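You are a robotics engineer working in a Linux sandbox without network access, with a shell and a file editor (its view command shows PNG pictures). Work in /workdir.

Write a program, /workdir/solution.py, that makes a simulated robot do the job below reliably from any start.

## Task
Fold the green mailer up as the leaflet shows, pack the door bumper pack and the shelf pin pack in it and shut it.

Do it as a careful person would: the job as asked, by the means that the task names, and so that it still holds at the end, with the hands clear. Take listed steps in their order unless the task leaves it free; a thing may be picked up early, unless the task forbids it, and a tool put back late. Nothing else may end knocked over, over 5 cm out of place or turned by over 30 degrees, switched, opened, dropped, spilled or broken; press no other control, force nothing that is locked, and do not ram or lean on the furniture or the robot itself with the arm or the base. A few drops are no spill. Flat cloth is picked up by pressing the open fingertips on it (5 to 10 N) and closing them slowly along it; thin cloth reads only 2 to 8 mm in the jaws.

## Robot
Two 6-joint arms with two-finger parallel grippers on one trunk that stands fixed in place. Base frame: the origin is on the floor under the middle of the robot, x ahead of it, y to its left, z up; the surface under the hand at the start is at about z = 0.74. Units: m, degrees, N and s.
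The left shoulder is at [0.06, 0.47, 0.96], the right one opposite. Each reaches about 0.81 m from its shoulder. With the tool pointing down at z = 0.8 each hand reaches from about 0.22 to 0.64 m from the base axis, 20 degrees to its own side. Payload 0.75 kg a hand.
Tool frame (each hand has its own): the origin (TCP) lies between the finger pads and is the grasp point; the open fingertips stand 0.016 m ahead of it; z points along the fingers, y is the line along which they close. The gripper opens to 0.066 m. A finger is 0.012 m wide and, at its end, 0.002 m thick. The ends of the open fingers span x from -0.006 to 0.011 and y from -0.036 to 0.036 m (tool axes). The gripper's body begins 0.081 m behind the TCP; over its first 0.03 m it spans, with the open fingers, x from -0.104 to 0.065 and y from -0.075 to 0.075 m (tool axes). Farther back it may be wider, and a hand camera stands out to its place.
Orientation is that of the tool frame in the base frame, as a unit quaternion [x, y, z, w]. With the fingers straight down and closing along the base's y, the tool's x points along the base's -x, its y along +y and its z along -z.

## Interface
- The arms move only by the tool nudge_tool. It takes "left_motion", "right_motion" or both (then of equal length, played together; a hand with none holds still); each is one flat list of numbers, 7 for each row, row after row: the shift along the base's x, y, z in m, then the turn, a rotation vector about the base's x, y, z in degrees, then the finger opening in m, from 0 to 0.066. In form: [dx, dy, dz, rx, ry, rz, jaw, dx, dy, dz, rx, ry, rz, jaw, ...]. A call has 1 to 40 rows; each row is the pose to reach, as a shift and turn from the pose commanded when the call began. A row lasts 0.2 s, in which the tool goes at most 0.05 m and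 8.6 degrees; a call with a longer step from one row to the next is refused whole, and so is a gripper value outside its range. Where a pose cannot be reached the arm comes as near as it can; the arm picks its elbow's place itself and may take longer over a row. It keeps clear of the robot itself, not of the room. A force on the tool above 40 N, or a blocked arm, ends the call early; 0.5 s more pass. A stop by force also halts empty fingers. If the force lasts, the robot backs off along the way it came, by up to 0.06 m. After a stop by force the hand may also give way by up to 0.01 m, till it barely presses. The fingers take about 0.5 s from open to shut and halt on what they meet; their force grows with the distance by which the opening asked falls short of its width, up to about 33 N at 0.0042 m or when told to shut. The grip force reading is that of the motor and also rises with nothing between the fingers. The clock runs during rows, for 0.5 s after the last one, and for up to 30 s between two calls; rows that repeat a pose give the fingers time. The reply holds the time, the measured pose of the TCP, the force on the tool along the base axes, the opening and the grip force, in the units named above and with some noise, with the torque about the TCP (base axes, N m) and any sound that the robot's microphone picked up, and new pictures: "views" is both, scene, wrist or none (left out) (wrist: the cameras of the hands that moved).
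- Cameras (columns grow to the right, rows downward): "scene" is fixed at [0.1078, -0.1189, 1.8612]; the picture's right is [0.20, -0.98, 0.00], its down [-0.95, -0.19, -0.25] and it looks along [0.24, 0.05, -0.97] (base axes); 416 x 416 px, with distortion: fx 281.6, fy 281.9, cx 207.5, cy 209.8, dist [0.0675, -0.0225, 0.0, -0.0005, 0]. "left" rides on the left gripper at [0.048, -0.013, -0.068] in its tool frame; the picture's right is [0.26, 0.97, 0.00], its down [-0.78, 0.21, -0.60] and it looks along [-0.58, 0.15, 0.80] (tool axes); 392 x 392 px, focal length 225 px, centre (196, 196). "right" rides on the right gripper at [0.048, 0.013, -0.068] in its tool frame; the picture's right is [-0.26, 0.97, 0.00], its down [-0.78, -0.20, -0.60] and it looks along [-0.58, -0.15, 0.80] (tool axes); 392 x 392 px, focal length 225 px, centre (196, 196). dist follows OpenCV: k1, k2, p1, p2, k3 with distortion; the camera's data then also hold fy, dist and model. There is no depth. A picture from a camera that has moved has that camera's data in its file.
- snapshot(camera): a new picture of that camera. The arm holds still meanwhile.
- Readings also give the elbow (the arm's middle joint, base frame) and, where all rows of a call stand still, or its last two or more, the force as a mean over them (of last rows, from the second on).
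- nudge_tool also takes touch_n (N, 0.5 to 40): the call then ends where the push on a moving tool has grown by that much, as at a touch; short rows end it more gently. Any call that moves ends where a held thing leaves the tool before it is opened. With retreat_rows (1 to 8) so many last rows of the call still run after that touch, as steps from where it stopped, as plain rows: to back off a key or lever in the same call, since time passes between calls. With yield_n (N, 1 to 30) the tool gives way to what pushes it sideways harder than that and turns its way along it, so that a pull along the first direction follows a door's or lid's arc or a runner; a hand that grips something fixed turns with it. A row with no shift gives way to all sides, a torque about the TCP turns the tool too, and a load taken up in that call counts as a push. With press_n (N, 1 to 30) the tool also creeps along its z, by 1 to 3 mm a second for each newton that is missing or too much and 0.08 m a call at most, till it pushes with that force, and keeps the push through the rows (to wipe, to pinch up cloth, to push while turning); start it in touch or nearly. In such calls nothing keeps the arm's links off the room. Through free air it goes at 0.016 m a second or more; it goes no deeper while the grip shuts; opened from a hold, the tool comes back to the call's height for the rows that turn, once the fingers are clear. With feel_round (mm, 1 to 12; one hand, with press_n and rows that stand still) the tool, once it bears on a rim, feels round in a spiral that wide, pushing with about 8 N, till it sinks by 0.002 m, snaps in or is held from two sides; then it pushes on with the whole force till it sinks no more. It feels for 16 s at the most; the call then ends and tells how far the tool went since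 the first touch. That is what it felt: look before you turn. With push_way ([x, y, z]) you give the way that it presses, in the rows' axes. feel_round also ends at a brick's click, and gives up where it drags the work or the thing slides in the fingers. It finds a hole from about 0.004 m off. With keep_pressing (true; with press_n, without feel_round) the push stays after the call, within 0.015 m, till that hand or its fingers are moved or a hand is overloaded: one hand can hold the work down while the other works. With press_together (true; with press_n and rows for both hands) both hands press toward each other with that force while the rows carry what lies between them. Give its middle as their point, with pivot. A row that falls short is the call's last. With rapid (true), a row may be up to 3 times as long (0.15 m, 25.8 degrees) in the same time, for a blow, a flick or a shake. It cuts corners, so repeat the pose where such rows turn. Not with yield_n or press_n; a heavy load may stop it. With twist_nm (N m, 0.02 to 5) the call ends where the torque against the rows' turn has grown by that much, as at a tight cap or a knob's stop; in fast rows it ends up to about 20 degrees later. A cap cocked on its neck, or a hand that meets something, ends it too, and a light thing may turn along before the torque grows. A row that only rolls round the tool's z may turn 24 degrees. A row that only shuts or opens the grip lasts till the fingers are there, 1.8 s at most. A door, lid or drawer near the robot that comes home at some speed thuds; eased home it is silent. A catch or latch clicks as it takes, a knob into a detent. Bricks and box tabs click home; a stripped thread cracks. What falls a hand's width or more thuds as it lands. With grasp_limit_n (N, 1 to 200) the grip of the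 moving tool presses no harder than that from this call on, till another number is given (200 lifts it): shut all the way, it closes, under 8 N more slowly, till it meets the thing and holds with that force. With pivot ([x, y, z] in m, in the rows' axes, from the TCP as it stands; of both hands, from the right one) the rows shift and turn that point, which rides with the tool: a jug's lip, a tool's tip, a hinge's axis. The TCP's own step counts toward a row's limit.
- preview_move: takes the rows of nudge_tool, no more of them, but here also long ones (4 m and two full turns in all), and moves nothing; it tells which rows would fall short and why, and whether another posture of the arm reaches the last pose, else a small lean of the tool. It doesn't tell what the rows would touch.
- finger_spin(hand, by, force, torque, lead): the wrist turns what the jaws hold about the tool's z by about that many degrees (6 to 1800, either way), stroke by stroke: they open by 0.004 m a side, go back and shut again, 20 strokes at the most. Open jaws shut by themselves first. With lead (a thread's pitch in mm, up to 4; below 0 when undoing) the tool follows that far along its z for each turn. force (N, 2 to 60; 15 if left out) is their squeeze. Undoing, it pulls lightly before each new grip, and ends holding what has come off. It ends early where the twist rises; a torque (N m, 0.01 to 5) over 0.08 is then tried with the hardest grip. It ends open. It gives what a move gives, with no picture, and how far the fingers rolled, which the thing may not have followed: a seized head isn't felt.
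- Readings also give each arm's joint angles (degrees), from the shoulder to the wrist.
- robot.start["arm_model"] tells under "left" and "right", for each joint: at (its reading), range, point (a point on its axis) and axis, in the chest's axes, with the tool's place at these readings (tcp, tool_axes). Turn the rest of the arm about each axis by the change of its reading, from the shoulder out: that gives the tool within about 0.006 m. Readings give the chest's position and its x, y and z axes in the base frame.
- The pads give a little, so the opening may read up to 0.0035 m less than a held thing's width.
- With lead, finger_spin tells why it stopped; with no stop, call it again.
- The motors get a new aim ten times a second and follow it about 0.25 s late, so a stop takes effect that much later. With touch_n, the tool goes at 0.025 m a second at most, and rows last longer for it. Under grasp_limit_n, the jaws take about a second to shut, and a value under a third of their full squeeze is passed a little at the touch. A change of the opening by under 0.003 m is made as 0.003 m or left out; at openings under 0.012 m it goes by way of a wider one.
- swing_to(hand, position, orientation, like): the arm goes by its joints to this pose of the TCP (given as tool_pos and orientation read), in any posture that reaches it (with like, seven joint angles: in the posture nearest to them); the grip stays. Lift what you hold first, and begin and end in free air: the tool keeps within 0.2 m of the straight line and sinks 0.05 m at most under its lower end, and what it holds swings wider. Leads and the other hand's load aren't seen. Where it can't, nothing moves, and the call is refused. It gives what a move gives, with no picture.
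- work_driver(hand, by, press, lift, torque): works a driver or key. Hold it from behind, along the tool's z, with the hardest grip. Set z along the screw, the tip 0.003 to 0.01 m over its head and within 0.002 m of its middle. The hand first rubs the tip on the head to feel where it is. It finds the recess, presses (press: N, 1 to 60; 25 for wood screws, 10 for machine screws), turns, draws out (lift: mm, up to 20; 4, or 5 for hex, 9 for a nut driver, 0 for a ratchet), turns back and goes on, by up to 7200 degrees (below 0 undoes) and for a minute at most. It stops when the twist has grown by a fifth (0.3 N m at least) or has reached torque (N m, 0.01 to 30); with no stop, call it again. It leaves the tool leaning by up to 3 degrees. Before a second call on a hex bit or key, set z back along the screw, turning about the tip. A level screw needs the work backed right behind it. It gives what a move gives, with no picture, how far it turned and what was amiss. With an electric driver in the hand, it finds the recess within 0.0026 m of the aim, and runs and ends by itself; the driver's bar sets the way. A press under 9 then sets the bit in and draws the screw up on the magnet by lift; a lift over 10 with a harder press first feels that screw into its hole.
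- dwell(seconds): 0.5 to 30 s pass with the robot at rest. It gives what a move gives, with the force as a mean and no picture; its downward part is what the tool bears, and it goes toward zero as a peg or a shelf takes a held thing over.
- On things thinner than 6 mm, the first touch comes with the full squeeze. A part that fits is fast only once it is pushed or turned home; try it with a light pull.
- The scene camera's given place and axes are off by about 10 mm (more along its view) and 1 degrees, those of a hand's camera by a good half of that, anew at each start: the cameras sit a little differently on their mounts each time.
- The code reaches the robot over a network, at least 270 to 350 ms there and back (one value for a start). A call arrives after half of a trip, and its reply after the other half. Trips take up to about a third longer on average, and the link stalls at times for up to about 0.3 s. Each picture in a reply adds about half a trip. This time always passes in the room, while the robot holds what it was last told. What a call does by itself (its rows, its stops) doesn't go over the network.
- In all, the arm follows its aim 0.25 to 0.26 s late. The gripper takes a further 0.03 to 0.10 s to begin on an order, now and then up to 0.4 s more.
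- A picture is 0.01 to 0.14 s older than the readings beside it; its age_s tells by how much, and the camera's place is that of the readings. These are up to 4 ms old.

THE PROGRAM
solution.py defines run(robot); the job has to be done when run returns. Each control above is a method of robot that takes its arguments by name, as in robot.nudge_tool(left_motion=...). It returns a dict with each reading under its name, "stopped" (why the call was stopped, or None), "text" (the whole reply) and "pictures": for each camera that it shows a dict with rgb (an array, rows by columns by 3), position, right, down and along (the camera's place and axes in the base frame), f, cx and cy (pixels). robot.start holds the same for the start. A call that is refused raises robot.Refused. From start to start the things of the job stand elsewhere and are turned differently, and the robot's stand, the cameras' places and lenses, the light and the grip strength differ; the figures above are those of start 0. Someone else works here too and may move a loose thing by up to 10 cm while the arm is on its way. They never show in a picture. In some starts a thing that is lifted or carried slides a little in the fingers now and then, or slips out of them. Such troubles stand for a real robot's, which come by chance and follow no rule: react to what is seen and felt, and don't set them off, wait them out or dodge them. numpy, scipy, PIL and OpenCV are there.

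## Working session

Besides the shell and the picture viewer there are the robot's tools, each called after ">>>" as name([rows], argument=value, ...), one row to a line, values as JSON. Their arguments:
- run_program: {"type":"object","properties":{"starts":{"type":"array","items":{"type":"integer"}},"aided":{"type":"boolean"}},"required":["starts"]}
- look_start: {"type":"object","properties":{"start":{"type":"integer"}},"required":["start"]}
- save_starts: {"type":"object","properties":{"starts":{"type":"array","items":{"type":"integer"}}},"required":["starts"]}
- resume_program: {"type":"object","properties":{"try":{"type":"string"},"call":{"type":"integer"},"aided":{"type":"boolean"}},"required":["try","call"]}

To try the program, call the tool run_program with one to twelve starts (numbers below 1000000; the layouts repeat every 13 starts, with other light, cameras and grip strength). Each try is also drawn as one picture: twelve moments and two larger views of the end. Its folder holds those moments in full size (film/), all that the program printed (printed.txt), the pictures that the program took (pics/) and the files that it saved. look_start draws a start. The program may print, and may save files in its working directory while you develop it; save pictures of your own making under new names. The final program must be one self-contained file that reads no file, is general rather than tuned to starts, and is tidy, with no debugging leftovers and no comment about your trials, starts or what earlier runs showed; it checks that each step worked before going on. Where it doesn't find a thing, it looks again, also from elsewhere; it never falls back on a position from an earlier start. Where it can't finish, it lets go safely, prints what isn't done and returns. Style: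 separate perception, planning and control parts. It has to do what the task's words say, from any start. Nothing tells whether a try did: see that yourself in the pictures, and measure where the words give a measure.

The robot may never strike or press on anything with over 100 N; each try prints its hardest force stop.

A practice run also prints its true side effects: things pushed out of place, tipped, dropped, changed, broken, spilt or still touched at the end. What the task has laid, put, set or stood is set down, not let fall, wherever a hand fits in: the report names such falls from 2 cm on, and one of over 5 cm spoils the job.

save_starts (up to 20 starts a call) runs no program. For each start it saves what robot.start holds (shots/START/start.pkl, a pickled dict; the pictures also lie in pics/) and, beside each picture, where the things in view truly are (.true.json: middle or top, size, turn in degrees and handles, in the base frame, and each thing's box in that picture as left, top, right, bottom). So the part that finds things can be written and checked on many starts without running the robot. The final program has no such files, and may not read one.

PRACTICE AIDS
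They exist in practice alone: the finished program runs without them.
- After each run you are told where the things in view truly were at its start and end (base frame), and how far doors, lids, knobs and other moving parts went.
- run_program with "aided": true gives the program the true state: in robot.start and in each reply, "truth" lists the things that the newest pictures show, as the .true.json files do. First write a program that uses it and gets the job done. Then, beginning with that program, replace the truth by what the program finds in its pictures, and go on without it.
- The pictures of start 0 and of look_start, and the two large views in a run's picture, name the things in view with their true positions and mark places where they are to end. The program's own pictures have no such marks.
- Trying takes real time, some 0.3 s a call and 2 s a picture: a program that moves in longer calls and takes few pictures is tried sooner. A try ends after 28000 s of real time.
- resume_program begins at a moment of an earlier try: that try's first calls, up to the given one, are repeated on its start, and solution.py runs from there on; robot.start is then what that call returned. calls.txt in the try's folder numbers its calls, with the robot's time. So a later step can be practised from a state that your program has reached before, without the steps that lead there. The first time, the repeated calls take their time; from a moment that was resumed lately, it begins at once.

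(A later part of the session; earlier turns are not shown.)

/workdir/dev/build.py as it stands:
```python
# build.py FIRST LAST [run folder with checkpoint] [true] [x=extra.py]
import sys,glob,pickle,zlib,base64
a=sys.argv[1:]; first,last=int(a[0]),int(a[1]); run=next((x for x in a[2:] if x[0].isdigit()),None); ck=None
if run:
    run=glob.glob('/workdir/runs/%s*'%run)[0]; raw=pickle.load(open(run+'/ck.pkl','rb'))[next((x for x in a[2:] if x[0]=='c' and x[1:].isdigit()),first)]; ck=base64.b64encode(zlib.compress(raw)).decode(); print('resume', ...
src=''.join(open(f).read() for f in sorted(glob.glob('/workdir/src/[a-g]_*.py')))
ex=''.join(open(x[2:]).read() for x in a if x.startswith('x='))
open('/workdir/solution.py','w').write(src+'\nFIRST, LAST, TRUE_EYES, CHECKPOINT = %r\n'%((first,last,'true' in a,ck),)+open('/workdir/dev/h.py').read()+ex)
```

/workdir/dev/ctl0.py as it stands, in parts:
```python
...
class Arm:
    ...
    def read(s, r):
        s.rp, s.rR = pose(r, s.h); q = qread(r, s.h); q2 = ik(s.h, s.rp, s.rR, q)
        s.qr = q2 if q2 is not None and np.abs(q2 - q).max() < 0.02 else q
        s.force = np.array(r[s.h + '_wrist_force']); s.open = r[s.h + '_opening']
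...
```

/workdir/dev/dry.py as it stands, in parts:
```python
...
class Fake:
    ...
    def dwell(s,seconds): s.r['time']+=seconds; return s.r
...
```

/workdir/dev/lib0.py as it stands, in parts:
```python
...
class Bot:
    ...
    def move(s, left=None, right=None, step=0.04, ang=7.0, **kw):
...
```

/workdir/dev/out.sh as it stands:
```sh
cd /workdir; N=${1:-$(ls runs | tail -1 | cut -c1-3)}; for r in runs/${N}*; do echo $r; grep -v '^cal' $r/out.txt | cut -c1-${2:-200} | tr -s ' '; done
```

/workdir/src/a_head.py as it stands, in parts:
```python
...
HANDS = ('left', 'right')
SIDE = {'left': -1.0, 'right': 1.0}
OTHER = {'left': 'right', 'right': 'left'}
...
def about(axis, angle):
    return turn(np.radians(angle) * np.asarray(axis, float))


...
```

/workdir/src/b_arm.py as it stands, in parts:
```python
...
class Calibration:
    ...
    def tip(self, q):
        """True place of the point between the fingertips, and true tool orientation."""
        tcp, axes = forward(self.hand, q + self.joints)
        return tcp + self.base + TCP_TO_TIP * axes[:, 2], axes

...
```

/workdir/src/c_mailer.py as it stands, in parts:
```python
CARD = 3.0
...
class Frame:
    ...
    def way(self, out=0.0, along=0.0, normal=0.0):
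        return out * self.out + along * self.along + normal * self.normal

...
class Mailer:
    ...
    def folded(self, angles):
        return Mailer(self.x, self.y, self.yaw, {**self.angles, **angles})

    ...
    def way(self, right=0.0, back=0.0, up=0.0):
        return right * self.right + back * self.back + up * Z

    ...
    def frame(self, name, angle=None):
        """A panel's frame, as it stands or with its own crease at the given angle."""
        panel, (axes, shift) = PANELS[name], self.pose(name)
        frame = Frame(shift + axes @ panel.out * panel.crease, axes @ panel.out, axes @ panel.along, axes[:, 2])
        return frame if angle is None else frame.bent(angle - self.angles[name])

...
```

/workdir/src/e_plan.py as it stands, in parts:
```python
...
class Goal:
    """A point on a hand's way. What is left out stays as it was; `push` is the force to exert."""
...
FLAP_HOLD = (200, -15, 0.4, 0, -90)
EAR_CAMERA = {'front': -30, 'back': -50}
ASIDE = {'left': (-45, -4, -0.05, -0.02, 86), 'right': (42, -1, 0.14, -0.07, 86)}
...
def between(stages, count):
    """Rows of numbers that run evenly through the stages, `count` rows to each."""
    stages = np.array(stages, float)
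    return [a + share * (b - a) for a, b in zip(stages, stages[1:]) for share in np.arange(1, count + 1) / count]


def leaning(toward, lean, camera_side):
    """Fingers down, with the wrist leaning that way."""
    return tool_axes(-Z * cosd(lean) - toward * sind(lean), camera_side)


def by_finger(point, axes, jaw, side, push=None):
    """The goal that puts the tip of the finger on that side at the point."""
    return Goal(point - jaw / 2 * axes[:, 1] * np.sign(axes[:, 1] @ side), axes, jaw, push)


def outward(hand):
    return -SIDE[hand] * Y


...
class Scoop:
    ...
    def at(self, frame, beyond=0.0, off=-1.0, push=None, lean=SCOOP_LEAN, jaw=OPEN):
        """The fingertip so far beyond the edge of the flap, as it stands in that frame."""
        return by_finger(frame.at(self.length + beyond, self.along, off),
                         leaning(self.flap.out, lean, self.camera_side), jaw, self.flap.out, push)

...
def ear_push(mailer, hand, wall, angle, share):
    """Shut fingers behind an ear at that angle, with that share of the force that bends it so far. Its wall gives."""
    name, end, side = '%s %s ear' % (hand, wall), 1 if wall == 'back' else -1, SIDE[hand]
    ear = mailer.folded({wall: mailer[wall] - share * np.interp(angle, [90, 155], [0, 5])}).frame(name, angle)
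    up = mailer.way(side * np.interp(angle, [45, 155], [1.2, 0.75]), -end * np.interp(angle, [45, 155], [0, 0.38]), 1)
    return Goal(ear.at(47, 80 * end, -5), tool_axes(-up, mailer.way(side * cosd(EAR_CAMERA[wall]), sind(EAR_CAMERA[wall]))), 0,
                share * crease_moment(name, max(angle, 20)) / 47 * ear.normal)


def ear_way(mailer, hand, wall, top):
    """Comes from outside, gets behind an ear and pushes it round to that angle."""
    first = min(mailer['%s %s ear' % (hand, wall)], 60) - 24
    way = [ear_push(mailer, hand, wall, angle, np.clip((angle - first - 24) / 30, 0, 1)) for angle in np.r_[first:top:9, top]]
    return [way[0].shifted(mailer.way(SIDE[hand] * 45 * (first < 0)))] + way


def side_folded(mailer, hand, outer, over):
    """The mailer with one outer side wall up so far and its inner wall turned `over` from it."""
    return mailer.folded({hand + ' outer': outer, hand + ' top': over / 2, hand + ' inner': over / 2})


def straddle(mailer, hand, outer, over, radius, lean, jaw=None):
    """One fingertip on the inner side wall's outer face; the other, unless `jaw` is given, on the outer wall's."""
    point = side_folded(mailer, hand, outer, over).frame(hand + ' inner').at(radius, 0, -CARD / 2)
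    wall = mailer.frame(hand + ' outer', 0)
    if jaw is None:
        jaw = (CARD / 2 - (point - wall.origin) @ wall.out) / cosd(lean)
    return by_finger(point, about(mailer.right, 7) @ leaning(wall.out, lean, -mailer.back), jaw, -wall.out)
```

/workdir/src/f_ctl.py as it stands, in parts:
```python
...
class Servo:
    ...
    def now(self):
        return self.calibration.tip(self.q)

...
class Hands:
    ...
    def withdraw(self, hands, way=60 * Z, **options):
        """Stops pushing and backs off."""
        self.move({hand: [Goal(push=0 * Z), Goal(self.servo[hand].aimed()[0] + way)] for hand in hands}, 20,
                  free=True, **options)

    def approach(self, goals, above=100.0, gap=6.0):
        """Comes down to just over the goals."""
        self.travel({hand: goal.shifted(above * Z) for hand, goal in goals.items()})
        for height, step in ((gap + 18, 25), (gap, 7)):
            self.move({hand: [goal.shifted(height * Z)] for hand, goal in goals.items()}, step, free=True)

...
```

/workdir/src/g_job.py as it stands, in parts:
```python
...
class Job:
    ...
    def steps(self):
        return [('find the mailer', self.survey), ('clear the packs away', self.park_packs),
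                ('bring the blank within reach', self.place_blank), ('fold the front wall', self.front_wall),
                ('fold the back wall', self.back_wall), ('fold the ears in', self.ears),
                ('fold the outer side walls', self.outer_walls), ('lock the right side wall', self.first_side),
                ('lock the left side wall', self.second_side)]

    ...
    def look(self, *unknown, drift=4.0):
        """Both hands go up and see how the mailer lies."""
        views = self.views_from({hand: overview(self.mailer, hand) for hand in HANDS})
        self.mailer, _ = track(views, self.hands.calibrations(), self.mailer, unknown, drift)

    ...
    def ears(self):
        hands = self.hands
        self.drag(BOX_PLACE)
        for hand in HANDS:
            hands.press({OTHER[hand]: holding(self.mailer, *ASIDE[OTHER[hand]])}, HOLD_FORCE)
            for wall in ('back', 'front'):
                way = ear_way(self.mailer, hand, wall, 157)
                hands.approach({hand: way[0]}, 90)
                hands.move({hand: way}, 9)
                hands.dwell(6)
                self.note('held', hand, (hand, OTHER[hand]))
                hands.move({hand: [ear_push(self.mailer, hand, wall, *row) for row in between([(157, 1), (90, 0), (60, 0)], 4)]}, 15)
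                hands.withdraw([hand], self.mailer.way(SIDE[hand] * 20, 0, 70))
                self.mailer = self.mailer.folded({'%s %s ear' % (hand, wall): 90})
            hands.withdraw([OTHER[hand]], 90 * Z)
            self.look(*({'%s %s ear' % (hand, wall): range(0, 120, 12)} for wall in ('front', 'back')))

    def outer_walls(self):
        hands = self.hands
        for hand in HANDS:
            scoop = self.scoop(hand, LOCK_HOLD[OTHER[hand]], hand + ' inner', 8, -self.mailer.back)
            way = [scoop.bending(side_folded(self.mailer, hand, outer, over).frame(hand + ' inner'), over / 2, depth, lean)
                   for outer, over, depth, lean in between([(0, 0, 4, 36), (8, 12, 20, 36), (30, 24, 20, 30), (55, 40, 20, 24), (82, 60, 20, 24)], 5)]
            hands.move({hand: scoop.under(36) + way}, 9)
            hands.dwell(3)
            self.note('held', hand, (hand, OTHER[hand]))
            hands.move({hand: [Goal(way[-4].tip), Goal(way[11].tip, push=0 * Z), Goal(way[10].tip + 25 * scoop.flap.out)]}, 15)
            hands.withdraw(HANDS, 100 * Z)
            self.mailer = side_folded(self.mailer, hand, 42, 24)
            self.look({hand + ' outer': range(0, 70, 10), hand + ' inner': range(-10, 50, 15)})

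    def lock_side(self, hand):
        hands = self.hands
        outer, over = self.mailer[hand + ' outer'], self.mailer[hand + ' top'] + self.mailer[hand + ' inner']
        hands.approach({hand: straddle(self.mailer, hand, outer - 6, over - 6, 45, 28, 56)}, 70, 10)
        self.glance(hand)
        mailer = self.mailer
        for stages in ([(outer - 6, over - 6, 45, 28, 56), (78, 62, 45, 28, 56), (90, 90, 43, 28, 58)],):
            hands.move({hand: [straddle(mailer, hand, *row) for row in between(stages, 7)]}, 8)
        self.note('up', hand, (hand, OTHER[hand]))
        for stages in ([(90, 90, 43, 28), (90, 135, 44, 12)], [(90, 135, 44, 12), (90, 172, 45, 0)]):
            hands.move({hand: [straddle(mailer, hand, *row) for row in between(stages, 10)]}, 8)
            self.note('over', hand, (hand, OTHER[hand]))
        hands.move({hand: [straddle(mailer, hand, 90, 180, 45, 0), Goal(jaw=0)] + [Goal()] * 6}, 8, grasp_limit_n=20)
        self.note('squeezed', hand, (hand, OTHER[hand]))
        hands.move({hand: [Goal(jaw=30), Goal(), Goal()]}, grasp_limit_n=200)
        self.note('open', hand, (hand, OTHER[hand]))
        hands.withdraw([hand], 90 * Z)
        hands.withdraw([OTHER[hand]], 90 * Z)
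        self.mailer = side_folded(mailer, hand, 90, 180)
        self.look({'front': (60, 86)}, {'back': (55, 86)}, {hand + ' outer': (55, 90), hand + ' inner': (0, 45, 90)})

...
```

View /workdir/v/m.png

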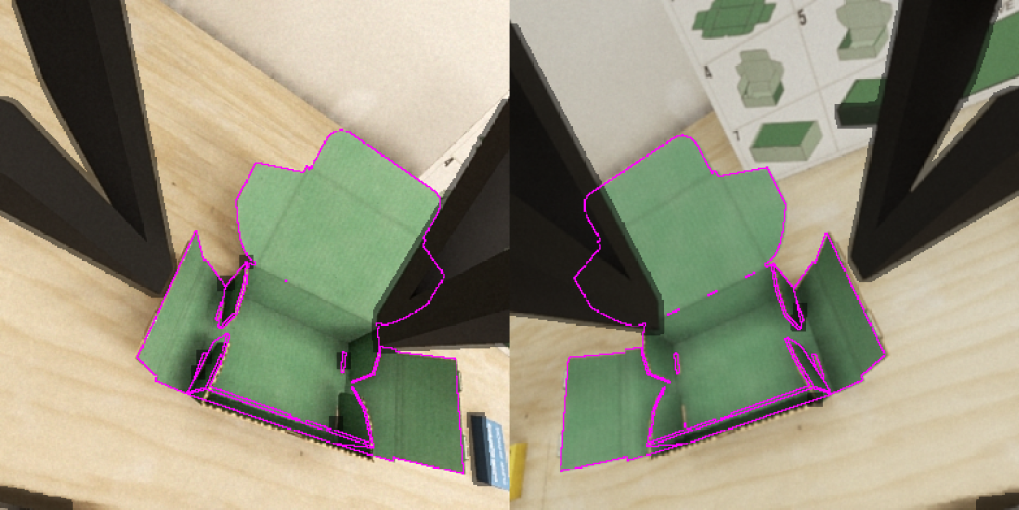

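>>> resume_program(try="036_start4", call=281, aided=true)

```text
start 4: the program ran to its end; ended at 844 s after 30 calls; force stops 0; side effects: none; picture: runs/037_start4/film.png
truly, at the start (base frame, m): green mailer middle [0.334, 0.038, 0.741], turned -94.0 degrees; door bumper pack middle [0.454, -0.21, 0.749], turned 110.0 degrees; green mailer inside top [0.338, 0.038, 0.743], turned -94.0 degrees; shelf pin pack middle [0.48, 0.357, 0.749], turned -172.0 degrees; green mailer right outer wall middle [0.323, -0.097, 0.741], turned to 0.0 degrees (shut 90.0, open 0.0); green mailer right wall top middle [0.321, -0.131, 0.741], turned to 0.0 degrees (shut 90.0, open 0.0); green mailer right back ear middle [0.418, -0.098, 0.741], turned to 0.0 degrees (shut 90.0, open 0.0); green mailer right inner wall middle [0.318, -0.166, 0.741], turned to 0.0 degrees (shut 90.0, open 0.0); green mailer right front ear middle [0.23, -0.083, 0.741], turned to -0.0 degrees (shut 90.0, open 0.0); green mailer back wall middle [0.429, 0.031, 0.741], turned to -0.0 degrees (shut 90.0, open 0.0); green mailer front wall middle [0.239, 0.045, 0.741], turned to 0.0 degrees (shut 90.0, open 0.0); green mailer left wall top middle [0.347, 0.207, 0.741], turned to 0.0 degrees (shut 90.0, open 0.0); green mailer right lid wing middle [0.515, -0.092, 0.741], turned to 0.0 degrees (shut 90.0, open 0.0); green mailer left inner wall middle [0.349, 0.241, 0.741], turned to 0.0 degrees (shut 90.0, open 0.0); green mailer left outer wall middle [0.344, 0.173, 0.741], turned to 0.0 degrees (shut 90.0, open 0.0); green mailer lid middle [0.523, 0.023, 0.741], turned to -0.0 degrees (shut 90.0, open 0.0)
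truly, at the end (base frame, m): green mailer middle [0.362, 0.027, 0.741], turned -90.0 degrees; door bumper pack middle [0.358, -0.371, 0.749], turned 1.0 degrees; green mailer inside top [0.366, 0.027, 0.743], turned -90.0 degrees; shelf pin pack middle [0.332, 0.455, 0.749], turned -179.0 degrees; green mailer left inner wall middle [0.361, 0.189, 0.822], turned to 16.5 degrees (shut 90.0, open 0.0); green mailer right inner wall middle [0.363, -0.091, 0.818], turned to 59.5 degrees (shut 90.0, open 0.0); green mailer right wall top middle [0.364, -0.114, 0.796], turned to 28.2 degrees (shut 90.0, open 0.0); green mailer left lid wing middle [0.488, 0.143, 0.845], turned to 8.2 degrees (shut 90.0, open 0.0); green mailer left wall top middle [0.361, 0.174, 0.791], turned to 1.2 degrees (shut 90.0, open 0.0); green mailer right lid wing middle [0.492, -0.087, 0.842], turned to 0.1 degrees (shut 90.0, open 0.0); green mailer left front ear middle [0.322, 0.122, 0.775], turned to 98.9 degrees (shut 90.0, open 0.0); green mailer right front ear middle [0.324, -0.072, 0.775], turned to 93.2 degrees (shut 90.0, open 0.0); green mailer left back ear middle [0.404, 0.125, 0.777], turned to 95.0 degrees (shut 90.0, open 0.0); green mailer left outer wall middle [0.361, 0.151, 0.765], turned to 48.6 degrees (shut 90.0, open 0.0); green mailer right outer wall middle [0.363, -0.095, 0.767], turned to 53.3 degrees (shut 90.0, open 0.0); green mailer right back ear middle [0.406, -0.073, 0.777], turned to 88.7 degrees (shut 90.0, open 0.0)
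truly, parts that move: green mailer right outer wall turns from 90 (shut) to 0 (open) degrees: 0 at the start, 0 to 93.8 on the way, 53.3 at the end; green mailer right wall top turns from 90 (shut) to 0 (open) degrees: 0 at the start, 0 to 55.7 on the way, 28.2 at the end; green mailer right back ear turns from 90 (shut) to 0 (open) degrees: 0 at the start, -33.3 to 158.5 on the way, 88.7 at the end; green mailer right inner wall turns from 90 (shut) to 0 (open) degrees: 0 at the start, 0 to 108.2 on the way, 59.5 at the end; green mailer right front ear turns from 90 (shut) to 0 (open) degrees: -0 at the start, -30.3 to 172 on the way, 93.2 at the end; green mailer back wall turns from 90 (shut) to 0 (open) degrees: -0 at the start, -0 to 85.7 on the way, 77.1 at the end; green mailer front wall turns from 90 (shut) to 0 (open) degrees: 0 at the start, 0 to 91.2 on the way, 83.6 at the end; green mailer left wall top turns from 90 (shut) to 0 (open) degrees: 0 at the start, -0.4 to 10 on the way, 1.2 at the end
```

```bash
cd /workdir; sh dev/out.sh
```

```text
runs/037_start4
== step 7 lock the right side wall call 281 t 779
290 TRUE @364 13 -90.0 front=83 back=76 lid=-39 lfe=99 lbe=95 lo=50 li=17 lw=8 rfe=102 rbe=94 ro=51 rt=8 ri=3
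293 up @364 13 -90.0 front=83 back=76 lfe=99 lbe=95 lo=50 rfe=131 rbe=105 ro=94 rt=56 ri=27 | miss [3. 3.3 2.7] F [ 5.3 -2.5 5.4] op 58.3
296 over @364 13 -90.0 front=83 back=76 lfe=99 lbe=95 lo=50 rfe=119 rbe=102 ro=93 rt=37 ri=70 | miss [-5.3 5.1 21.2] F [ 16. -10.9 26.3] op 45.1
299 over @364 13 -90.0 front=84 back=76 lfe=99 lbe=95 lo=50 rfe=105 rbe=96 ro=92 rt=34 ri=82 | miss [-14.9 5.5 34.3] F [ 16.3 -12.2 34.3] op 39.2
302 squeezed @365 15 -89.2 front=84 back=77 lfe=99 lbe=95 lo=49 rfe=94 rbe=89 ro=89 rt=28 ri=108 | miss [-8.5 8.8 36.5] F [-1.7 2.4 -0.7] op 22.7
305 open @365 15 -89.2 front=84 back=77 lfe=99 lbe=95 lo=49 rfe=93 rbe=89 ro=87 rt=36 ri=88 | miss [-10. 7.9 38.5] F [0.1 2.1 0. ] op 30.1
311 TRUE @365 22 -90.1 front=84 back=77 lid=-39 lfe=99 lbe=95 lo=49 li=16 lw=8 rfe=93 rbe=89 ro=53 rt=28 ri=60
== end call 311 t 843
```

```bash
cd /workdir
python3 - <<'E'
p='src/e_plan.py'; s=open(p).read()
s=s.replace("Its wall gives.","Its wall is drawn upright.")
s=s.replace("mailer.folded({wall: mailer[wall] - share * np.interp(angle, [90, 155], [0, 5])})","mailer.folded({wall: np.interp(angle, [45, 110], [mailer[wall], 91])})")
s=s.replace("[45, 155], [1.2, 0.75]), -end * np.interp(angle, [45, 155], [0, 0.38])","[45, 140], [1.2, 0.8]), -end * np.interp(angle, [45, 140], [0, 0.35])")
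s=s.replace("EAR_CAMERA = {'front': -30, 'back': -50}","EAR_CAMERA, EAR_PUSH = {'front': -30, 'back': -50}, {'front': 130, 'back': 139}")
a=s.index("    point = side_folded(mailer, hand, outer, over)")
s=s[:a]+'''    folded = side_folded(mailer, hand, outer, over)
    point, wall = folded.frame(hand + ' inner').at(radius, 0, -CARD / 2), folded.frame(hand + ' outer')
    out = SIDE[hand] * mailer.right
    axes = about(mailer.right, 7) @ leaning(out, lean, -mailer.back)
    if jaw is None:
        jaw = (CARD / 2 + (point - wall.origin) @ wall.normal) / abs(axes[:, 1] @ wall.normal)
    return by_finger(point, axes, jaw, -out)
'''
open(p,'w').write(s)
p='src/g_job.py'; s=open(p).read()
s=s.replace("way = ear_way(self.mailer, hand, wall, 157)","way = ear_way(self.mailer, hand, wall, EAR_PUSH[wall])")
s=s.replace("between([(157, 1), (90, 0), (60, 0)], 4)","between([(EAR_PUSH[wall], 1), (82, 0), (55, 0)], 4)").replace("(hand, wall): 90})","(hand, wall): 83})")
s=s.replace("(55, 40, 20, 24), (82, 60, 20, 24)]","(55, 40, 20, 24), (78, 56, 20, 24)]")
a=s.index("        for stages in ([(outer - 6"); b=s.index("        self.note('squeezed'")
s=s[:a]+'''        hands.move({hand: [straddle(mailer, hand, *row) for row in
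                           between([(outer - 6, over - 6, 48, 28, 56), (76, 60, 48, 28, 56), (86, 92, 47, 28, 62)], 7)]}, 8)
        self.note('up', hand, (hand, OTHER[hand]))
        for stages in ([(86, 92, 47, 28), (85, 102, 38, 24)], [(85, 102, 38, 24), (85, 135, 35, 12)], [(85, 135, 35, 12), (88, 170, 35, 0)]):
            hands.move({hand: [straddle(mailer, hand, *row) for row in between(stages, 8)]}, 8)
            self.note('over', hand, (hand, OTHER[hand]))
        hands.move({hand: [straddle(mailer, hand, 90, 180, 37, 0), Goal(jaw=0)] + [Goal()] * 6}, 8, grasp_limit_n=20)
        self.note('shut', hand, (hand, OTHER[hand]))
        hands.move({hand: [Goal(push=-8 * Z)] + [Goal()] * 6})
'''+s[b:]
s=s.replace("hands.move({hand: [Goal(jaw=30), Goal(), Goal()]}, grasp_limit_n=200)","hands.move({hand: [Goal(jaw=30, push=0 * Z), Goal(), Goal()]}, grasp_limit_n=200)")
s=s.replace("over - 6, 45, 28, 56)}, 70, 10)","over - 6, 48, 28, 56)}, 70, 10)")
open(p,'w').write(s)
E
python3 dev/build.py 5 7 036 c171 true; python3 dev/dry.py 4 | tail -22
```

```text
resume 036_start4 call 171
== step 5 fold the ears in call 171 t 0
   8 ears hands.move({hand: way}, 9) :: l.tip/lbe -1 l.fing/lbe -1
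   14 ears hands.move({hand: way}, 9) :: l.tip/lfe 2 l.fing/lfe -1 l.fing/lbe -1 l.carr/lbe 4
   15 ears hands.move({hand: [ear_push(self.mailer, hand, wal :: l.fing/lbe -0
   26 ears hands.move({hand: way}, 9) :: r.tip/rbe -1 r.fing/rbe -1
   32 ears hands.move({hand: way}, 9) :: r.tip/rfe -1 r.fing/rfe -1 r.fing/rbe -1 r.carr/rbe 4
   33 ears hands.move({hand: [ear_push(self.mailer, hand, wal :: r.fing/rbe -0
== step 6 fold the outer side walls call 215 t 160
   45 outer_walls hands.move({hand: scoop.under(36) + way}, 9) :: l.tip/li -1
   59 outer_walls hands.move({hand: scoop.under(36) + way}, 9) :: r.tip/ri -1
== step 7 lock the right side wall call 251 t 269
   73 first_side>lock_side hands.move({hand: [straddle(mailer, hand, *row) fo :: r.tip/ri -1 r.fing/ri -1 r.carr/ri 4
   74 first_side>lock_side hands.move({hand: [straddle(mailer, hand, *row) fo :: r.tip/rfe 0 r.tip/rbe -1 r.carr/ri 10
   75 first_side>lock_side hands.move({hand: [straddle(mailer, hand, *row) fo :: r.tip/rfe -1 r.tip/rbe -1
   76 first_side>lock_side hands.move({hand: [straddle(mailer, hand, *row) fo :: r.tip/rfe -1 r.tip/rbe -1 r.fing/rfe -1
   77 first_side>lock_side hands.move({hand: [straddle(mailer, hand, 90, 180, :: r.fing/rfe -1 r.fing/rbe -1 r.tip/rbe -1
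   78 first_side>lock_side hands.move({hand: [Goal(push=-8 * Z)] + [Goal()] * :: r.fing/rfe -1 r.tip/rbe -1
== end call 273 t 331
dry 83 calls 331 s
```

```bash
cd /workdir; sed -i "s/up = mailer.way(side \* np.interp(angle, \[45, 140\], \[1.2, 0.8\]), -end \* np.interp(angle, \[45, 140\], \[0, 0.35\]), 1)/up = mailer.way(side * np.interp(angle, [45, 140], [1.2, 0.85]), -end * np.interp(angle, [90, 140], [0, 0.15]), 1)/; s/{'front': 130, 'back': 139}/{'front': 133, 'back': 139}/" src/e_plan.py; python3 dev/build.py 5 7 036 c171 true; python3 dev/dry.py 4 | head -10
```

```text
resume 036_start4 call 171
== step 5 fold the ears in call 171 t 0
   8 ears hands.move({hand: way}, 9) :: l.tip/lbe -1 l.fing/lbe -1 l.d405/lw 8
   9 ears hands.move({hand: [ear_push(self.mailer, hand, wal :: l.d405/lw 8
   14 ears hands.move({hand: way}, 9) :: l.tip/lfe 2 l.fing/lfe -1 l.fing/lbe 2
   15 ears hands.move({hand: [ear_push(self.mailer, hand, wal :: l.fing/lbe 1
   26 ears hands.move({hand: way}, 9) :: r.tip/rbe -1 r.fing/rbe -1
   32 ears hands.move({hand: way}, 9) :: r.tip/rfe -1 r.fing/rfe -1 r.fing/rbe 1
   33 ears hands.move({hand: [ear_push(self.mailer, hand, wal :: r.fing/rbe 1
== step 6 fold the outer side walls call 215 t 160
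   45 outer_walls hands.move({hand: scoop.under(36) + way}, 9) :: l.tip/li -1
```

>>> resume_program(try="036_start4", call=171, aided=true)

```text
start 4: the program ran to its end; ended at 839 s after 146 calls; force stops 0; side effects: none; picture: runs/038_start4/film.png
truly, at the start (base frame, m): green mailer middle [0.334, 0.038, 0.741], turned -94.0 degrees; door bumper pack middle [0.454, -0.21, 0.749], turned 110.0 degrees; green mailer inside top [0.338, 0.038, 0.743], turned -94.0 degrees; shelf pin pack middle [0.48, 0.357, 0.749], turned -172.0 degrees; green mailer right outer wall middle [0.323, -0.097, 0.741], turned to 0.0 degrees (shut 90.0, open 0.0); green mailer right wall top middle [0.321, -0.131, 0.741], turned to 0.0 degrees (shut 90.0, open 0.0); green mailer right back ear middle [0.418, -0.098, 0.741], turned to 0.0 degrees (shut 90.0, open 0.0); green mailer right inner wall middle [0.318, -0.166, 0.741], turned to 0.0 degrees (shut 90.0, open 0.0); green mailer right front ear middle [0.23, -0.083, 0.741], turned to -0.0 degrees (shut 90.0, open 0.0); green mailer back wall middle [0.429, 0.031, 0.741], turned to -0.0 degrees (shut 90.0, open 0.0); green mailer front wall middle [0.239, 0.045, 0.741], turned to 0.0 degrees (shut 90.0, open 0.0); green mailer left wall top middle [0.347, 0.207, 0.741], turned to 0.0 degrees (shut 90.0, open 0.0); green mailer right lid wing middle [0.515, -0.092, 0.741], turned to 0.0 degrees (shut 90.0, open 0.0); green mailer left inner wall middle [0.349, 0.241, 0.741], turned to 0.0 degrees (shut 90.0, open 0.0); green mailer left outer wall middle [0.344, 0.173, 0.741], turned to 0.0 degrees (shut 90.0, open 0.0); green mailer lid middle [0.523, 0.023, 0.741], turned to -0.0 degrees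 (shut 90.0, open 0.0)
truly, at the end (base frame, m): green mailer middle [0.359, 0.017, 0.741], turned -90.0 degrees; door bumper pack middle [0.358, -0.371, 0.749], turned 1.0 degrees; green mailer inside top [0.363, 0.017, 0.743], turned -90.0 degrees; shelf pin pack middle [0.332, 0.455, 0.749], turned -179.0 degrees; green mailer left inner wall middle [0.36, 0.184, 0.819], turned to 17.1 degrees (shut 90.0, open 0.0); green mailer right inner wall middle [0.359, -0.096, 0.809], turned to 67.5 degrees (shut 90.0, open 0.0); green mailer right wall top middle [0.359, -0.125, 0.795], turned to 40.3 degrees (shut 90.0, open 0.0); green mailer left lid wing middle [0.475, 0.132, 0.851], turned to 8.2 degrees (shut 90.0, open 0.0); green mailer left wall top middle [0.36, 0.168, 0.789], turned to 1.3 degrees (shut 90.0, open 0.0); green mailer right lid wing middle [0.476, -0.099, 0.848], turned to 0.1 degrees (shut 90.0, open 0.0); green mailer left front ear middle [0.32, 0.122, 0.775], turned to 79.9 degrees (shut 90.0, open 0.0); green mailer right front ear middle [0.319, -0.087, 0.775], turned to 81.9 degrees (shut 90.0, open 0.0); green mailer right outer wall middle [0.359, -0.106, 0.766], turned to 51.8 degrees (shut 90.0, open 0.0); green mailer left outer wall middle [0.36, 0.143, 0.764], turned to 45.0 degrees (shut 90.0, open 0.0); green mailer left back ear middle [0.399, 0.121, 0.775], turned to 81.7 degrees (shut 90.0, open 0.0); green mailer right back ear middle [0.398, -0.087, 0.775], turned to 81.9 degrees (shut 90.0, open 0.0)
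truly, parts that move: green mailer right outer wall turns from 90 (shut) to 0 (open) degrees: 0 at the start, 0 to 91.8 on the way, 51.8 at the end; green mailer right wall top turns from 90 (shut) to 0 (open) degrees: 0 at the start, 0 to 74.4 on the way, 40.3 at the end; green mailer right back ear turns from 90 (shut) to 0 (open) degrees: 0 at the start, -33.3 to 139.2 on the way, 81.9 at the end; green mailer right inner wall turns from 90 (shut) to 0 (open) degrees: 0 at the start, 0 to 114.9 on the way, 67.5 at the end; green mailer right front ear turns from 90 (shut) to 0 (open) degrees: -0 at the start, -30.3 to 135.1 on the way, 81.9 at the end; green mailer back wall turns from 90 (shut) to 0 (open) degrees: -0 at the start, -0 to 85.7 on the way, 83.2 at the end; green mailer front wall turns from 90 (shut) to 0 (open) degrees: 0 at the start, 0 to 91.2 on the way, 83.2 at the end; green mailer left wall top turns from 90 (shut) to 0 (open) degrees: 0 at the start, -0.3 to 7.4 on the way, 1.3 at the end
```

```bash
cd /workdir; sh dev/out.sh
```

```text
runs/038_start4
== step 5 fold the ears in call 171 t 450
182 held @360 13 -90.2 front=91 back=81 lfe=-30 lbe=139 lw=8 rfe=-30 rbe=-33 | miss [0.2 2. 2.7] F [-1.1 -1.6 1.1] op 0.0
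191 held @361 13 -90.7 front=84 back=81 lid=-39 lfe=133 lbe=82 rfe=-30 rbe=-33 | miss [ 3.1 -2.4 -0.8] F [-1.9 -1.2 1.8] op 0.0
197 TRUE @361 13 -90.7 front=84 back=81 lid=-39 lfe=78 lbe=82 lw=8 rfe=-30 rbe=-33
208 held @362 12 -90.8 front=84 back=81 lfe=78 lbe=82 rfe=-30 rbe=139 | miss [-0.7 3.6 2.4] F [ 1.4 -1.9 0.9] op 0.0
217 held @362 13 -90.5 front=86 back=81 lid=-39 lfe=78 lbe=82 rfe=135 rbe=82 | miss [-2.2 -3.5 1.1] F [ 1.3 -0.5 0.8] op 0.0
223 TRUE @362 13 -90.5 front=86 back=81 lid=-39 lfe=78 lbe=82 lw=8 rfe=80 rbe=82
== step 6 fold the outer side walls call 223 t 618
232 TRUE @362 13 -90.5 front=86 back=81 lid=-39 lfe=78 lbe=82 lw=8 rfe=80 rbe=82
238 TRUE @362 12 -90.8 front=86 back=81 lid=-39 lfe=78 lbe=82 li=16 lw=8 rfe=79 rbe=82
243 held @362 12 -90.8 front=83 back=80 lid=-39 lfe=89 lbe=89 lo=89 lt=7 li=27 lw=8 rfe=79 rbe=82 | miss [-0.4 0.1 0.7] F [-3. -3. 1.4] op 65.8
249 TRUE @362 13 -90.7 front=83 back=80 lid=-39 lfe=80 lbe=82 lo=48 li=17 lw=8 rfe=79 rbe=82
258 TRUE @362 12 -90.8 front=83 back=80 lid=-39 lfe=80 lbe=82 lo=48 li=17 lw=8 rfe=79 rbe=82
264 TRUE @363 12 -90.8 front=83 back=80 lid=-39 lfe=80 lbe=82 lo=48 li=17 lw=8 rfe=79 rbe=82 rt=3 ri=3
270 TRUE @363 12 -90.8 front=83 back=80 lid=-39 lfe=80 lbe=82 lo=48 li=17 lw=8 rfe=79 rbe=82 rt=3 ri=3
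275 held @363 12 -90.8 front=82 back=80 lfe=80 lbe=82 lo=48 rfe=92 rbe=91 ro=91 rt=14 ri=11 | miss [ 1.3 0.6 -1.4] F [ 5.3 -3. 1.7] op 66.0
281 TRUE @362 13 -90.8 front=82 back=80 lid=-39 lfe=80 lbe=82 lo=48 li=17 lw=8 rfe=80 rbe=82 ro=49 rt=5 ri=4
== step 7 lock the right side wall call 281 t 769
290 TRUE @362 12 -90.8 front=82 back=80 lid=-39 lfe=80 lbe=82 lo=48 li=17 lw=8 rfe=80 rbe=82 ro=49 rt=5 ri=4
293 up @362 12 -90.8 front=82 back=80 lfe=80 lbe=82 lo=48 rfe=102 rbe=100 ro=92 rt=66 ri=16 | miss [3.4 3.7 1.7] F [ 4.3 -0.8 3.9] op 61.4
296 over @362 12 -90.8 front=82 back=80 lfe=80 lbe=82 lo=47 rfe=89 rbe=93 ro=87 rt=74 ri=18 | miss [-1.3 3.7 4. ] F [ 1.6 -0.6 3.9] op 48.0
299 over @362 12 -90.8 front=82 back=81 lfe=80 lbe=82 lo=47 rfe=90 rbe=91 ro=89 rt=68 ri=61 | miss [-1.7 4.2 5.8] F [ 2.5 -1.4 4.6] op 32.8
302 over @362 12 -90.8 front=82 back=82 lfe=80 lbe=82 lo=46 rfe=90 rbe=90 ro=89 rt=63 ri=105 | miss [-0.3 4.6 8. ] F [ 4.6 -3.2 9.8] op 15.2
305 shut @362 13 -90.7 front=83 back=83 lfe=80 lbe=82 lo=45 rfe=90 rbe=90 ro=90 rt=65 ri=115 | miss [-0.6 3.7 6.7] F [ 2.4 -0.8 17. ] op 8.4
308 squeezed @362 13 -90.7 front=83 back=83 lfe=80 lbe=82 lo=45 rfe=90 rbe=90 ro=90 rt=65 ri=115 | miss [-0.5 3.7 6.7] F [ 1.4 0.2 13.1] op 8.4
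311 open @362 13 -90.7 front=83 back=83 lfe=80 lbe=82 lo=45 rfe=89 rbe=89 ro=89 rt=61 ri=101 | miss [-1.7 1.6 3.4] F [-1.2 0.2 0.8] op 30.4
317 TRUE @362 13 -90.8 front=83 back=83 lid=-39 lfe=80 lbe=82 lo=45 li=17 lw=8 rfe=82 rbe=82 ro=52 rt=40 ri=68
== end call 317 t 838
```

```bash
cd /workdir
python3 - <<'E'
p='src/e_plan.py'; s=open(p).read()
s=s.replace("{'front': 133, 'back': 139}","{'front': 151, 'back': 153}")
s=s.replace("Its wall is drawn upright.","They slide down\n    at the end, which keeps the ear's wall upright.")
s=s.replace("mailer.folded({wall: np.interp(angle, [45, 110], [mailer[wall], 91])}).frame(name, angle)","mailer.frame(name, angle)")
s=s.replace("[45, 140], [1.2, 0.85]), -end * np.interp(angle, [90, 140], [0, 0.15])","[45, 150], [1.2, 0.8]), -end * np.interp(angle, [110, 155], [0, 0.22])")
s=s.replace("ear.at(47, 80 * end, -5)","ear.at(47, end * np.interp(angle, [45, 90, 150], [80, 88, 74]), -5)")
a=s.index('def side_folded')
s=s[:a]+'''def ear_press(mailer, hand, wall, angle, force):
    """Shut fingers on an ear's top edge, with the ear's wall at that angle."""
    ear = mailer.folded({wall: angle}).frame('%s %s ear' % (hand, wall))
    return Goal(ear.at(28, 123 if wall == 'back' else -123), leaning(outward(hand), 8, -outward(hand)), 0, -force * Z)


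'''+s[a:]
open(p,'w').write(s)
p='src/g_job.py'; s=open(p).read()
s=s.replace("(EAR_PUSH[wall], 1), (82, 0), (55, 0)]","(EAR_PUSH[wall], 1), (88, 0), (60, 0)]").replace("(hand, wall): 83})","(hand, wall): 90})")
a=s.index("    def lock_side")
s=s[:a]+'''    def straighten(self):
        """Presses an ear of the front wall and one of the back wall down, until both walls have settled upright."""
        hands, mailer, walls = self.hands, self.mailer, {'right': 'front', 'left': 'back'}
        hands.approach({hand: ear_press(mailer, hand, wall, mailer[wall], 0) for hand, wall in walls.items()}, 80, 5)
        hands.move({hand: [ear_press(mailer, hand, wall, *row) for row in between([(mailer[wall], 0), (mailer[wall], 3), (93, 6)], 6)]
                    for hand, wall in walls.items()}, 4)
        hands.dwell(7)
        self.note('held', 'left', HANDS)
        hands.withdraw(HANDS, 80 * Z)
        self.mailer = mailer.folded({'front': 90, 'back': 90})
        self.look()

'''+s[a:]
s=s.replace("('fold the outer side walls', self.outer_walls), ('lock","('fold the outer side walls', self.outer_walls), ('stand the walls upright', self.straighten),\n                ('lock")
open(p,'w').write(s)
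E
python3 dev/build.py 5 8 036 c171 true; python3 dev/dry.py 4 | head -24
```

```text
resume 036_start4 call 171
== step 5 fold the ears in call 171 t 0
   8 ears hands.move({hand: way}, 9) :: l.tip/lbe -1 l.fing/lbe -1 l.d405/lw 7
   9 ears hands.move({hand: [ear_push(self.mailer, hand, wal :: l.d405/lw 5
   14 ears hands.move({hand: way}, 9) :: l.tip/lfe 2 l.fing/lfe -1 l.fing/lbe 3 l.carr/lbe 8
   26 ears hands.move({hand: way}, 9) :: r.tip/rbe -1 r.fing/rbe -1
   32 ears hands.move({hand: way}, 9) :: r.tip/rfe -1 r.fing/rfe -1 r.fing/rbe 2 r.carr/rbe 8
== step 6 fold the outer side walls call 215 t 162
   45 outer_walls hands.move({hand: scoop.under(36) + way}, 9) :: l.tip/li -1
   59 outer_walls hands.move({hand: scoop.under(36) + way}, 9) :: r.tip/ri -1
== step 7 stand the walls upright call 251 t 271
   68 straighten hands.move({hand: [ear_press(mailer, hand, wall, * :: l.tip/lbe -1 r.tip/rfe -1
== step 8 lock the right side wall call 260 t 300
   79 first_side>lock_side hands.move({hand: [straddle(mailer, hand, *row) fo :: r.tip/ri -1 r.fing/ri -1 r.carr/ri 4
   80 first_side>lock_side hands.move({hand: [straddle(mailer, hand, *row) fo :: r.carr/ri 10
   83 first_side>lock_side hands.move({hand: [straddle(mailer, hand, 90, 180, :: r.tip/rfe -1 r.tip/rbe -1
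== end call 282 t 362
dry 89 calls 362 s
```

>>> resume_program(try="036_start4", call=171, aided=true)

```text
start 4: the program ran to its end; ended at 860 s after 151 calls; force stops 0; side effects: none; picture: runs/039_start4/film.png
truly, at the start (base frame, m): green mailer middle [0.334, 0.038, 0.741], turned -94.0 degrees; door bumper pack middle [0.454, -0.21, 0.749], turned 110.0 degrees; green mailer inside top [0.338, 0.038, 0.743], turned -94.0 degrees; shelf pin pack middle [0.48, 0.357, 0.749], turned -172.0 degrees; green mailer right outer wall middle [0.323, -0.097, 0.741], turned to 0.0 degrees (shut 90.0, open 0.0); green mailer right wall top middle [0.321, -0.131, 0.741], turned to 0.0 degrees (shut 90.0, open 0.0); green mailer right back ear middle [0.418, -0.098, 0.741], turned to 0.0 degrees (shut 90.0, open 0.0); green mailer right inner wall middle [0.318, -0.166, 0.741], turned to 0.0 degrees (shut 90.0, open 0.0); green mailer right front ear middle [0.23, -0.083, 0.741], turned to -0.0 degrees (shut 90.0, open 0.0); green mailer back wall middle [0.429, 0.031, 0.741], turned to -0.0 degrees (shut 90.0, open 0.0); green mailer front wall middle [0.239, 0.045, 0.741], turned to 0.0 degrees (shut 90.0, open 0.0); green mailer left wall top middle [0.347, 0.207, 0.741], turned to 0.0 degrees (shut 90.0, open 0.0); green mailer right lid wing middle [0.515, -0.092, 0.741], turned to 0.0 degrees (shut 90.0, open 0.0); green mailer left inner wall middle [0.349, 0.241, 0.741], turned to 0.0 degrees (shut 90.0, open 0.0); green mailer left outer wall middle [0.344, 0.173, 0.741], turned to 0.0 degrees (shut 90.0, open 0.0); green mailer lid middle [0.523, 0.023, 0.741], turned to -0.0 degrees (shut 90.0, open 0.0)
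truly, at the end (base frame, m): green mailer middle [0.36, 0.019, 0.741], turned -89.0 degrees; door bumper pack middle [0.358, -0.371, 0.749], turned 1.0 degrees; green mailer inside top [0.364, 0.019, 0.743], turned -89.0 degrees; shelf pin pack middle [0.332, 0.455, 0.749], turned -179.0 degrees; green mailer left inner wall middle [0.358, 0.181, 0.822], turned to 17.3 degrees (shut 90.0, open 0.0); green mailer right inner wall middle [0.361, -0.097, 0.815], turned to 35.9 degrees (shut 90.0, open 0.0); green mailer left lid wing middle [0.466, 0.135, 0.854], turned to 8.2 degrees (shut 90.0, open 0.0); green mailer right lid wing middle [0.471, -0.096, 0.852], turned to 0.1 degrees (shut 90.0, open 0.0); green mailer right wall top middle [0.362, -0.123, 0.794], turned to 57.7 degrees (shut 90.0, open 0.0); green mailer left wall top middle [0.358, 0.166, 0.791], turned to 1.4 degrees (shut 90.0, open 0.0); green mailer left front ear middle [0.324, 0.117, 0.771], turned to 92.7 degrees (shut 90.0, open 0.0); green mailer right front ear middle [0.326, -0.082, 0.771], turned to 89.3 degrees (shut 90.0, open 0.0); green mailer left outer wall middle [0.358, 0.143, 0.765], turned to 48.0 degrees (shut 90.0, open 0.0); green mailer right outer wall middle [0.362, -0.105, 0.766], turned to 51.2 degrees (shut 90.0, open 0.0); green mailer left back ear middle [0.395, 0.117, 0.773], turned to 93.2 degrees (shut 90.0, open 0.0); green mailer right back ear middle [0.398, -0.081, 0.773], turned to 89.6 degrees (shut 90.0, open 0.0)
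truly, parts that move: green mailer right outer wall turns from 90 (shut) to 0 (open) degrees: 0 at the start, 0 to 91.6 on the way, 51.2 at the end; green mailer right wall top turns from 90 (shut) to 0 (open) degrees: 0 at the start, 0 to 98.1 on the way, 57.7 at the end; green mailer right back ear turns from 90 (shut) to 0 (open) degrees: 0 at the start, -33.3 to 156.7 on the way, 89.6 at the end; green mailer right inner wall turns from 90 (shut) to 0 (open) degrees: 0 at the start, 0 to 63.6 on the way, 35.9 at the end; green mailer right front ear turns from 90 (shut) to 0 (open) degrees: -0 at the start, -30.3 to 162 on the way, 89.3 at the end; green mailer back wall turns from 90 (shut) to 0 (open) degrees: -0 at the start, -0 to 92.1 on the way, 87.2 at the end; green mailer front wall turns from 90 (shut) to 0 (open) degrees: 0 at the start, 0 to 92.1 on the way, 90.8 at the end; green mailer left wall top turns from 90 (shut) to 0 (open) degrees: 0 at the start, -0.4 to 7.5 on the way, 1.4 at the end
```

```bash
cd /workdir; sh dev/out.sh | grep -v 'TRUE.*lo=4[0-9] li=1[0-9] lw=8 rfe=[0-9]* rbe=[0-9]*$'
```

```text
runs/039_start4
== step 5 fold the ears in call 171 t 450
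182 held @360 13 -90.2 front=91 back=81 lid=-39 lfe=-30 lbe=158 lw=8 rfe=-30 rbe=-33 | miss [-0.5 3.6 1.8] F [-1.1 -1.2 1.7] op 0.0
191 held @361 13 -90.5 front=84 back=81 lid=-39 lfe=156 lbe=93 rfe=-30 rbe=-33 | miss [ 2.7 -5.1 0.4] F [-2.2 -0.7 1.8] op 0.0
197 TRUE @361 13 -90.4 front=82 back=81 lid=-39 lfe=93 lbe=93 lw=8 rfe=-30 rbe=-33
208 held @361 13 -90.5 front=82 back=79 lid=-39 lfe=93 lbe=93 rfe=-30 rbe=157 | miss [0.5 5.2 3.1] F [ 0.5 -1.3 2.2] op 0.0
217 held @362 14 -89.7 front=83 back=79 lid=-39 lfe=93 lbe=93 rfe=162 rbe=93 | miss [-2.6 -4.2 -0.1] F [ 1.6 -0.4 1.4] op 0.0
223 TRUE @362 14 -89.9 front=83 back=79 lid=-39 lfe=93 lbe=93 lw=8 rfe=96 rbe=93
== step 6 fold the outer side walls call 223 t 620
232 TRUE @362 14 -89.9 front=83 back=79 lid=-39 lfe=93 lbe=93 lw=8 rfe=96 rbe=93
238 TRUE @363 13 -90.2 front=83 back=79 lid=-39 lfe=93 lbe=93 li=16 lw=8 rfe=96 rbe=93
243 held @363 13 -90.2 front=83 back=79 lid=-39 lfe=93 lbe=93 lo=89 lt=6 li=26 lw=8 rfe=96 rbe=93 | miss [-0. -0.2 0.6] F [-3. -2.6 1.4] op 65.8
264 TRUE @363 13 -90.1 front=83 back=79 lid=-39 lfe=93 lbe=93 lo=48 li=17 lw=8 rfe=96 rbe=93 ro=2 rt=2 ri=2
269 held @363 13 -90.1 front=83 back=79 lfe=93 lbe=93 lo=48 rfe=102 rbe=97 ro=92 rt=12 ri=9 | miss [ 1.8 -0.3 -0.8] F [ 3.9 -2.9 0.7] op 66.0
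275 TRUE @362 14 -90.0 front=83 back=79 lid=-39 lfe=93 lbe=93 lo=48 li=17 lw=8 rfe=96 rbe=93 ro=50 rt=4 ri=3
== step 7 stand the walls upright call 275 t 758
282 held @363 15 -89.7 back=92 lfe=93 lbe=98 lo=48 li=17 lw=8 rfe=91 rbe=93 ro=50 rt=4 ri=3 | miss [2. 0.5 1.5] F [1.9 2.4 2.2] op 0.0
286 TRUE @362 15 -89.7 front=83 back=92 lid=-39 lfe=93 lbe=93 lo=48 li=17 lw=8 rfe=91 rbe=93 ro=50 rt=4 ri=3
== step 8 lock the right side wall call 286 t 790
295 TRUE @363 14 -89.8 front=92 back=87 lid=-39 lfe=93 lbe=93 lo=48 li=17 lw=8 rfe=91 rbe=93 ro=50 rt=4 ri=3
298 up @363 14 -89.8 front=92 back=87 lfe=93 lbe=93 lo=48 rfe=92 rbe=93 ro=90 rt=67 ri=17 | miss [1.2 3.4 2.2] F [ 4.7 -2.6 4.9] op 61.4
301 over @363 14 -90.0 front=92 back=87 lfe=93 lbe=93 lo=48 rfe=92 rbe=93 ro=86 rt=79 ri=15 | miss [-1.2 3.3 3.3] F [ 1.6 -0.6 3.1] op 48.0
304 over @363 14 -90.0 front=91 back=87 lfe=93 lbe=93 lo=48 rfe=92 rbe=92 ro=89 rt=98 ri=24 | miss [-2.2 3.8 5.9] F [ 3. -3. 6.3] op 33.4
307 over @363 14 -90.0 front=91 back=87 lfe=93 lbe=93 lo=48 rfe=90 rbe=90 ro=89 rt=98 ri=63 | miss [-1.9 4.8 7.5] F [ 3.5 -2.1 7.1] op 18.0
310 shut @363 14 -90.0 front=91 back=87 lfe=93 lbe=93 lo=48 rfe=90 rbe=90 ro=89 rt=98 ri=63 | miss [-3.9 4.9 11.2] F [ 3.7 -2.1 16.3] op 17.8
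313 squeezed @363 14 -90.0 front=91 back=87 lfe=93 lbe=93 lo=48 rfe=90 rbe=90 ro=89 rt=98 ri=64 | miss [-3.7 4.9 11.2] F [ 2.3 -0.9 15.2] op 17.6
316 open @363 14 -90.0 front=91 back=87 lfe=93 lbe=93 lo=48 rfe=90 rbe=90 ro=89 rt=98 ri=60 | miss [-2.7 1.7 4.5] F [-0.8 -0.6 -0.4] op 29.9
322 TRUE @363 14 -90.0 front=91 back=87 lid=-39 lfe=93 lbe=93 lo=48 li=17 lw=8 rfe=89 rbe=90 ro=51 rt=58 ri=36
== end call 322 t 859
```

```bash
cd /workdir
python3 - <<'E'
p='src/e_plan.py'; s=open(p).read()
s=s.replace(" They slide down\n    at the end, which keeps the ear's wall upright.","")
s=s.replace("ear.at(47, end * np.interp(angle, [45, 90, 150], [80, 88, 74]), -5)","ear.at(47, 80 * end, -5)").replace("{'front': 151, 'back': 153}","{'front': 147, 'back': 150}")
s=s.replace("    return by_finger(point, axes, jaw, -out)\n","    return by_finger(point, axes, jaw, -out, -np.interp(outer + over, [140, 180, 225, 240], [0, 3, 3, 0]) * Z)\n")
open(p,'w').write(s)
p='src/g_job.py'; s=open(p).read()
a=s.index("        for stages in ([(86, 92"); b=s.index("        self.note('open'")
s=s[:a]+'''        way = [straddle(mailer, hand, *row) for row in between([(86, 92, 47, 28), (86, 105, 45, 22), (87, 148, 48, 2)], 10)]
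        hands.move({hand: way}, 8)
        self.note('over', hand, (hand, OTHER[hand]))
        shut = straddle(mailer, hand, 90, 180, 40, 0, 8)
        shut.tip[2] = hands[hand].now()[0][2] + 1
        hands.move({hand: [Goal(way[-1].tip + share * (shut.tip - way[-1].tip), shut.axes, way[-1].jaw + share * (8 - way[-1].jaw), 0 * Z)
                           for share in np.linspace(0.2, 1, 5)] + [Goal(jaw=0)] + [Goal()] * 4}, 8)
        self.note('shut', hand, (hand, OTHER[hand]))
        hands.move({hand: [Goal()] * 6}, grasp_limit_n=9)
        self.note('eased', hand, (hand, OTHER[hand]))
        hands.move({hand: [Goal(push=-12 * Z)] + [Goal()] * 6})
        self.note('pulled', hand, (hand, OTHER[hand]))
        hands.move({hand: [Goal(jaw=30, push=0 * Z), Goal(), Goal()]}, grasp_limit_n=200)
'''+s[b:]
open(p,'w').write(s)
E
python3 dev/build.py 8 8 039 true; python3 dev/dry.py 4 | head -24
```

```text
resume 039_start4 call 286
== step 8 lock the right side wall call 286 t 0
   9 first_side>lock_side hands.move({hand: [straddle(mailer, hand, *row) fo :: r.tip/ri 0 r.fing/ri -1 r.carr/ri 3
   10 first_side>lock_side hands.move({hand: way}, 8) :: r.carr/ri 10 r.rail/ri 7
   11 first_side>lock_side hands.move({hand: [Goal(way[-1].tip + share * (shu :: r.tip/rfe -1 r.tip/rbe -1
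== end call 307 t 62
dry 18 calls 62 s
```

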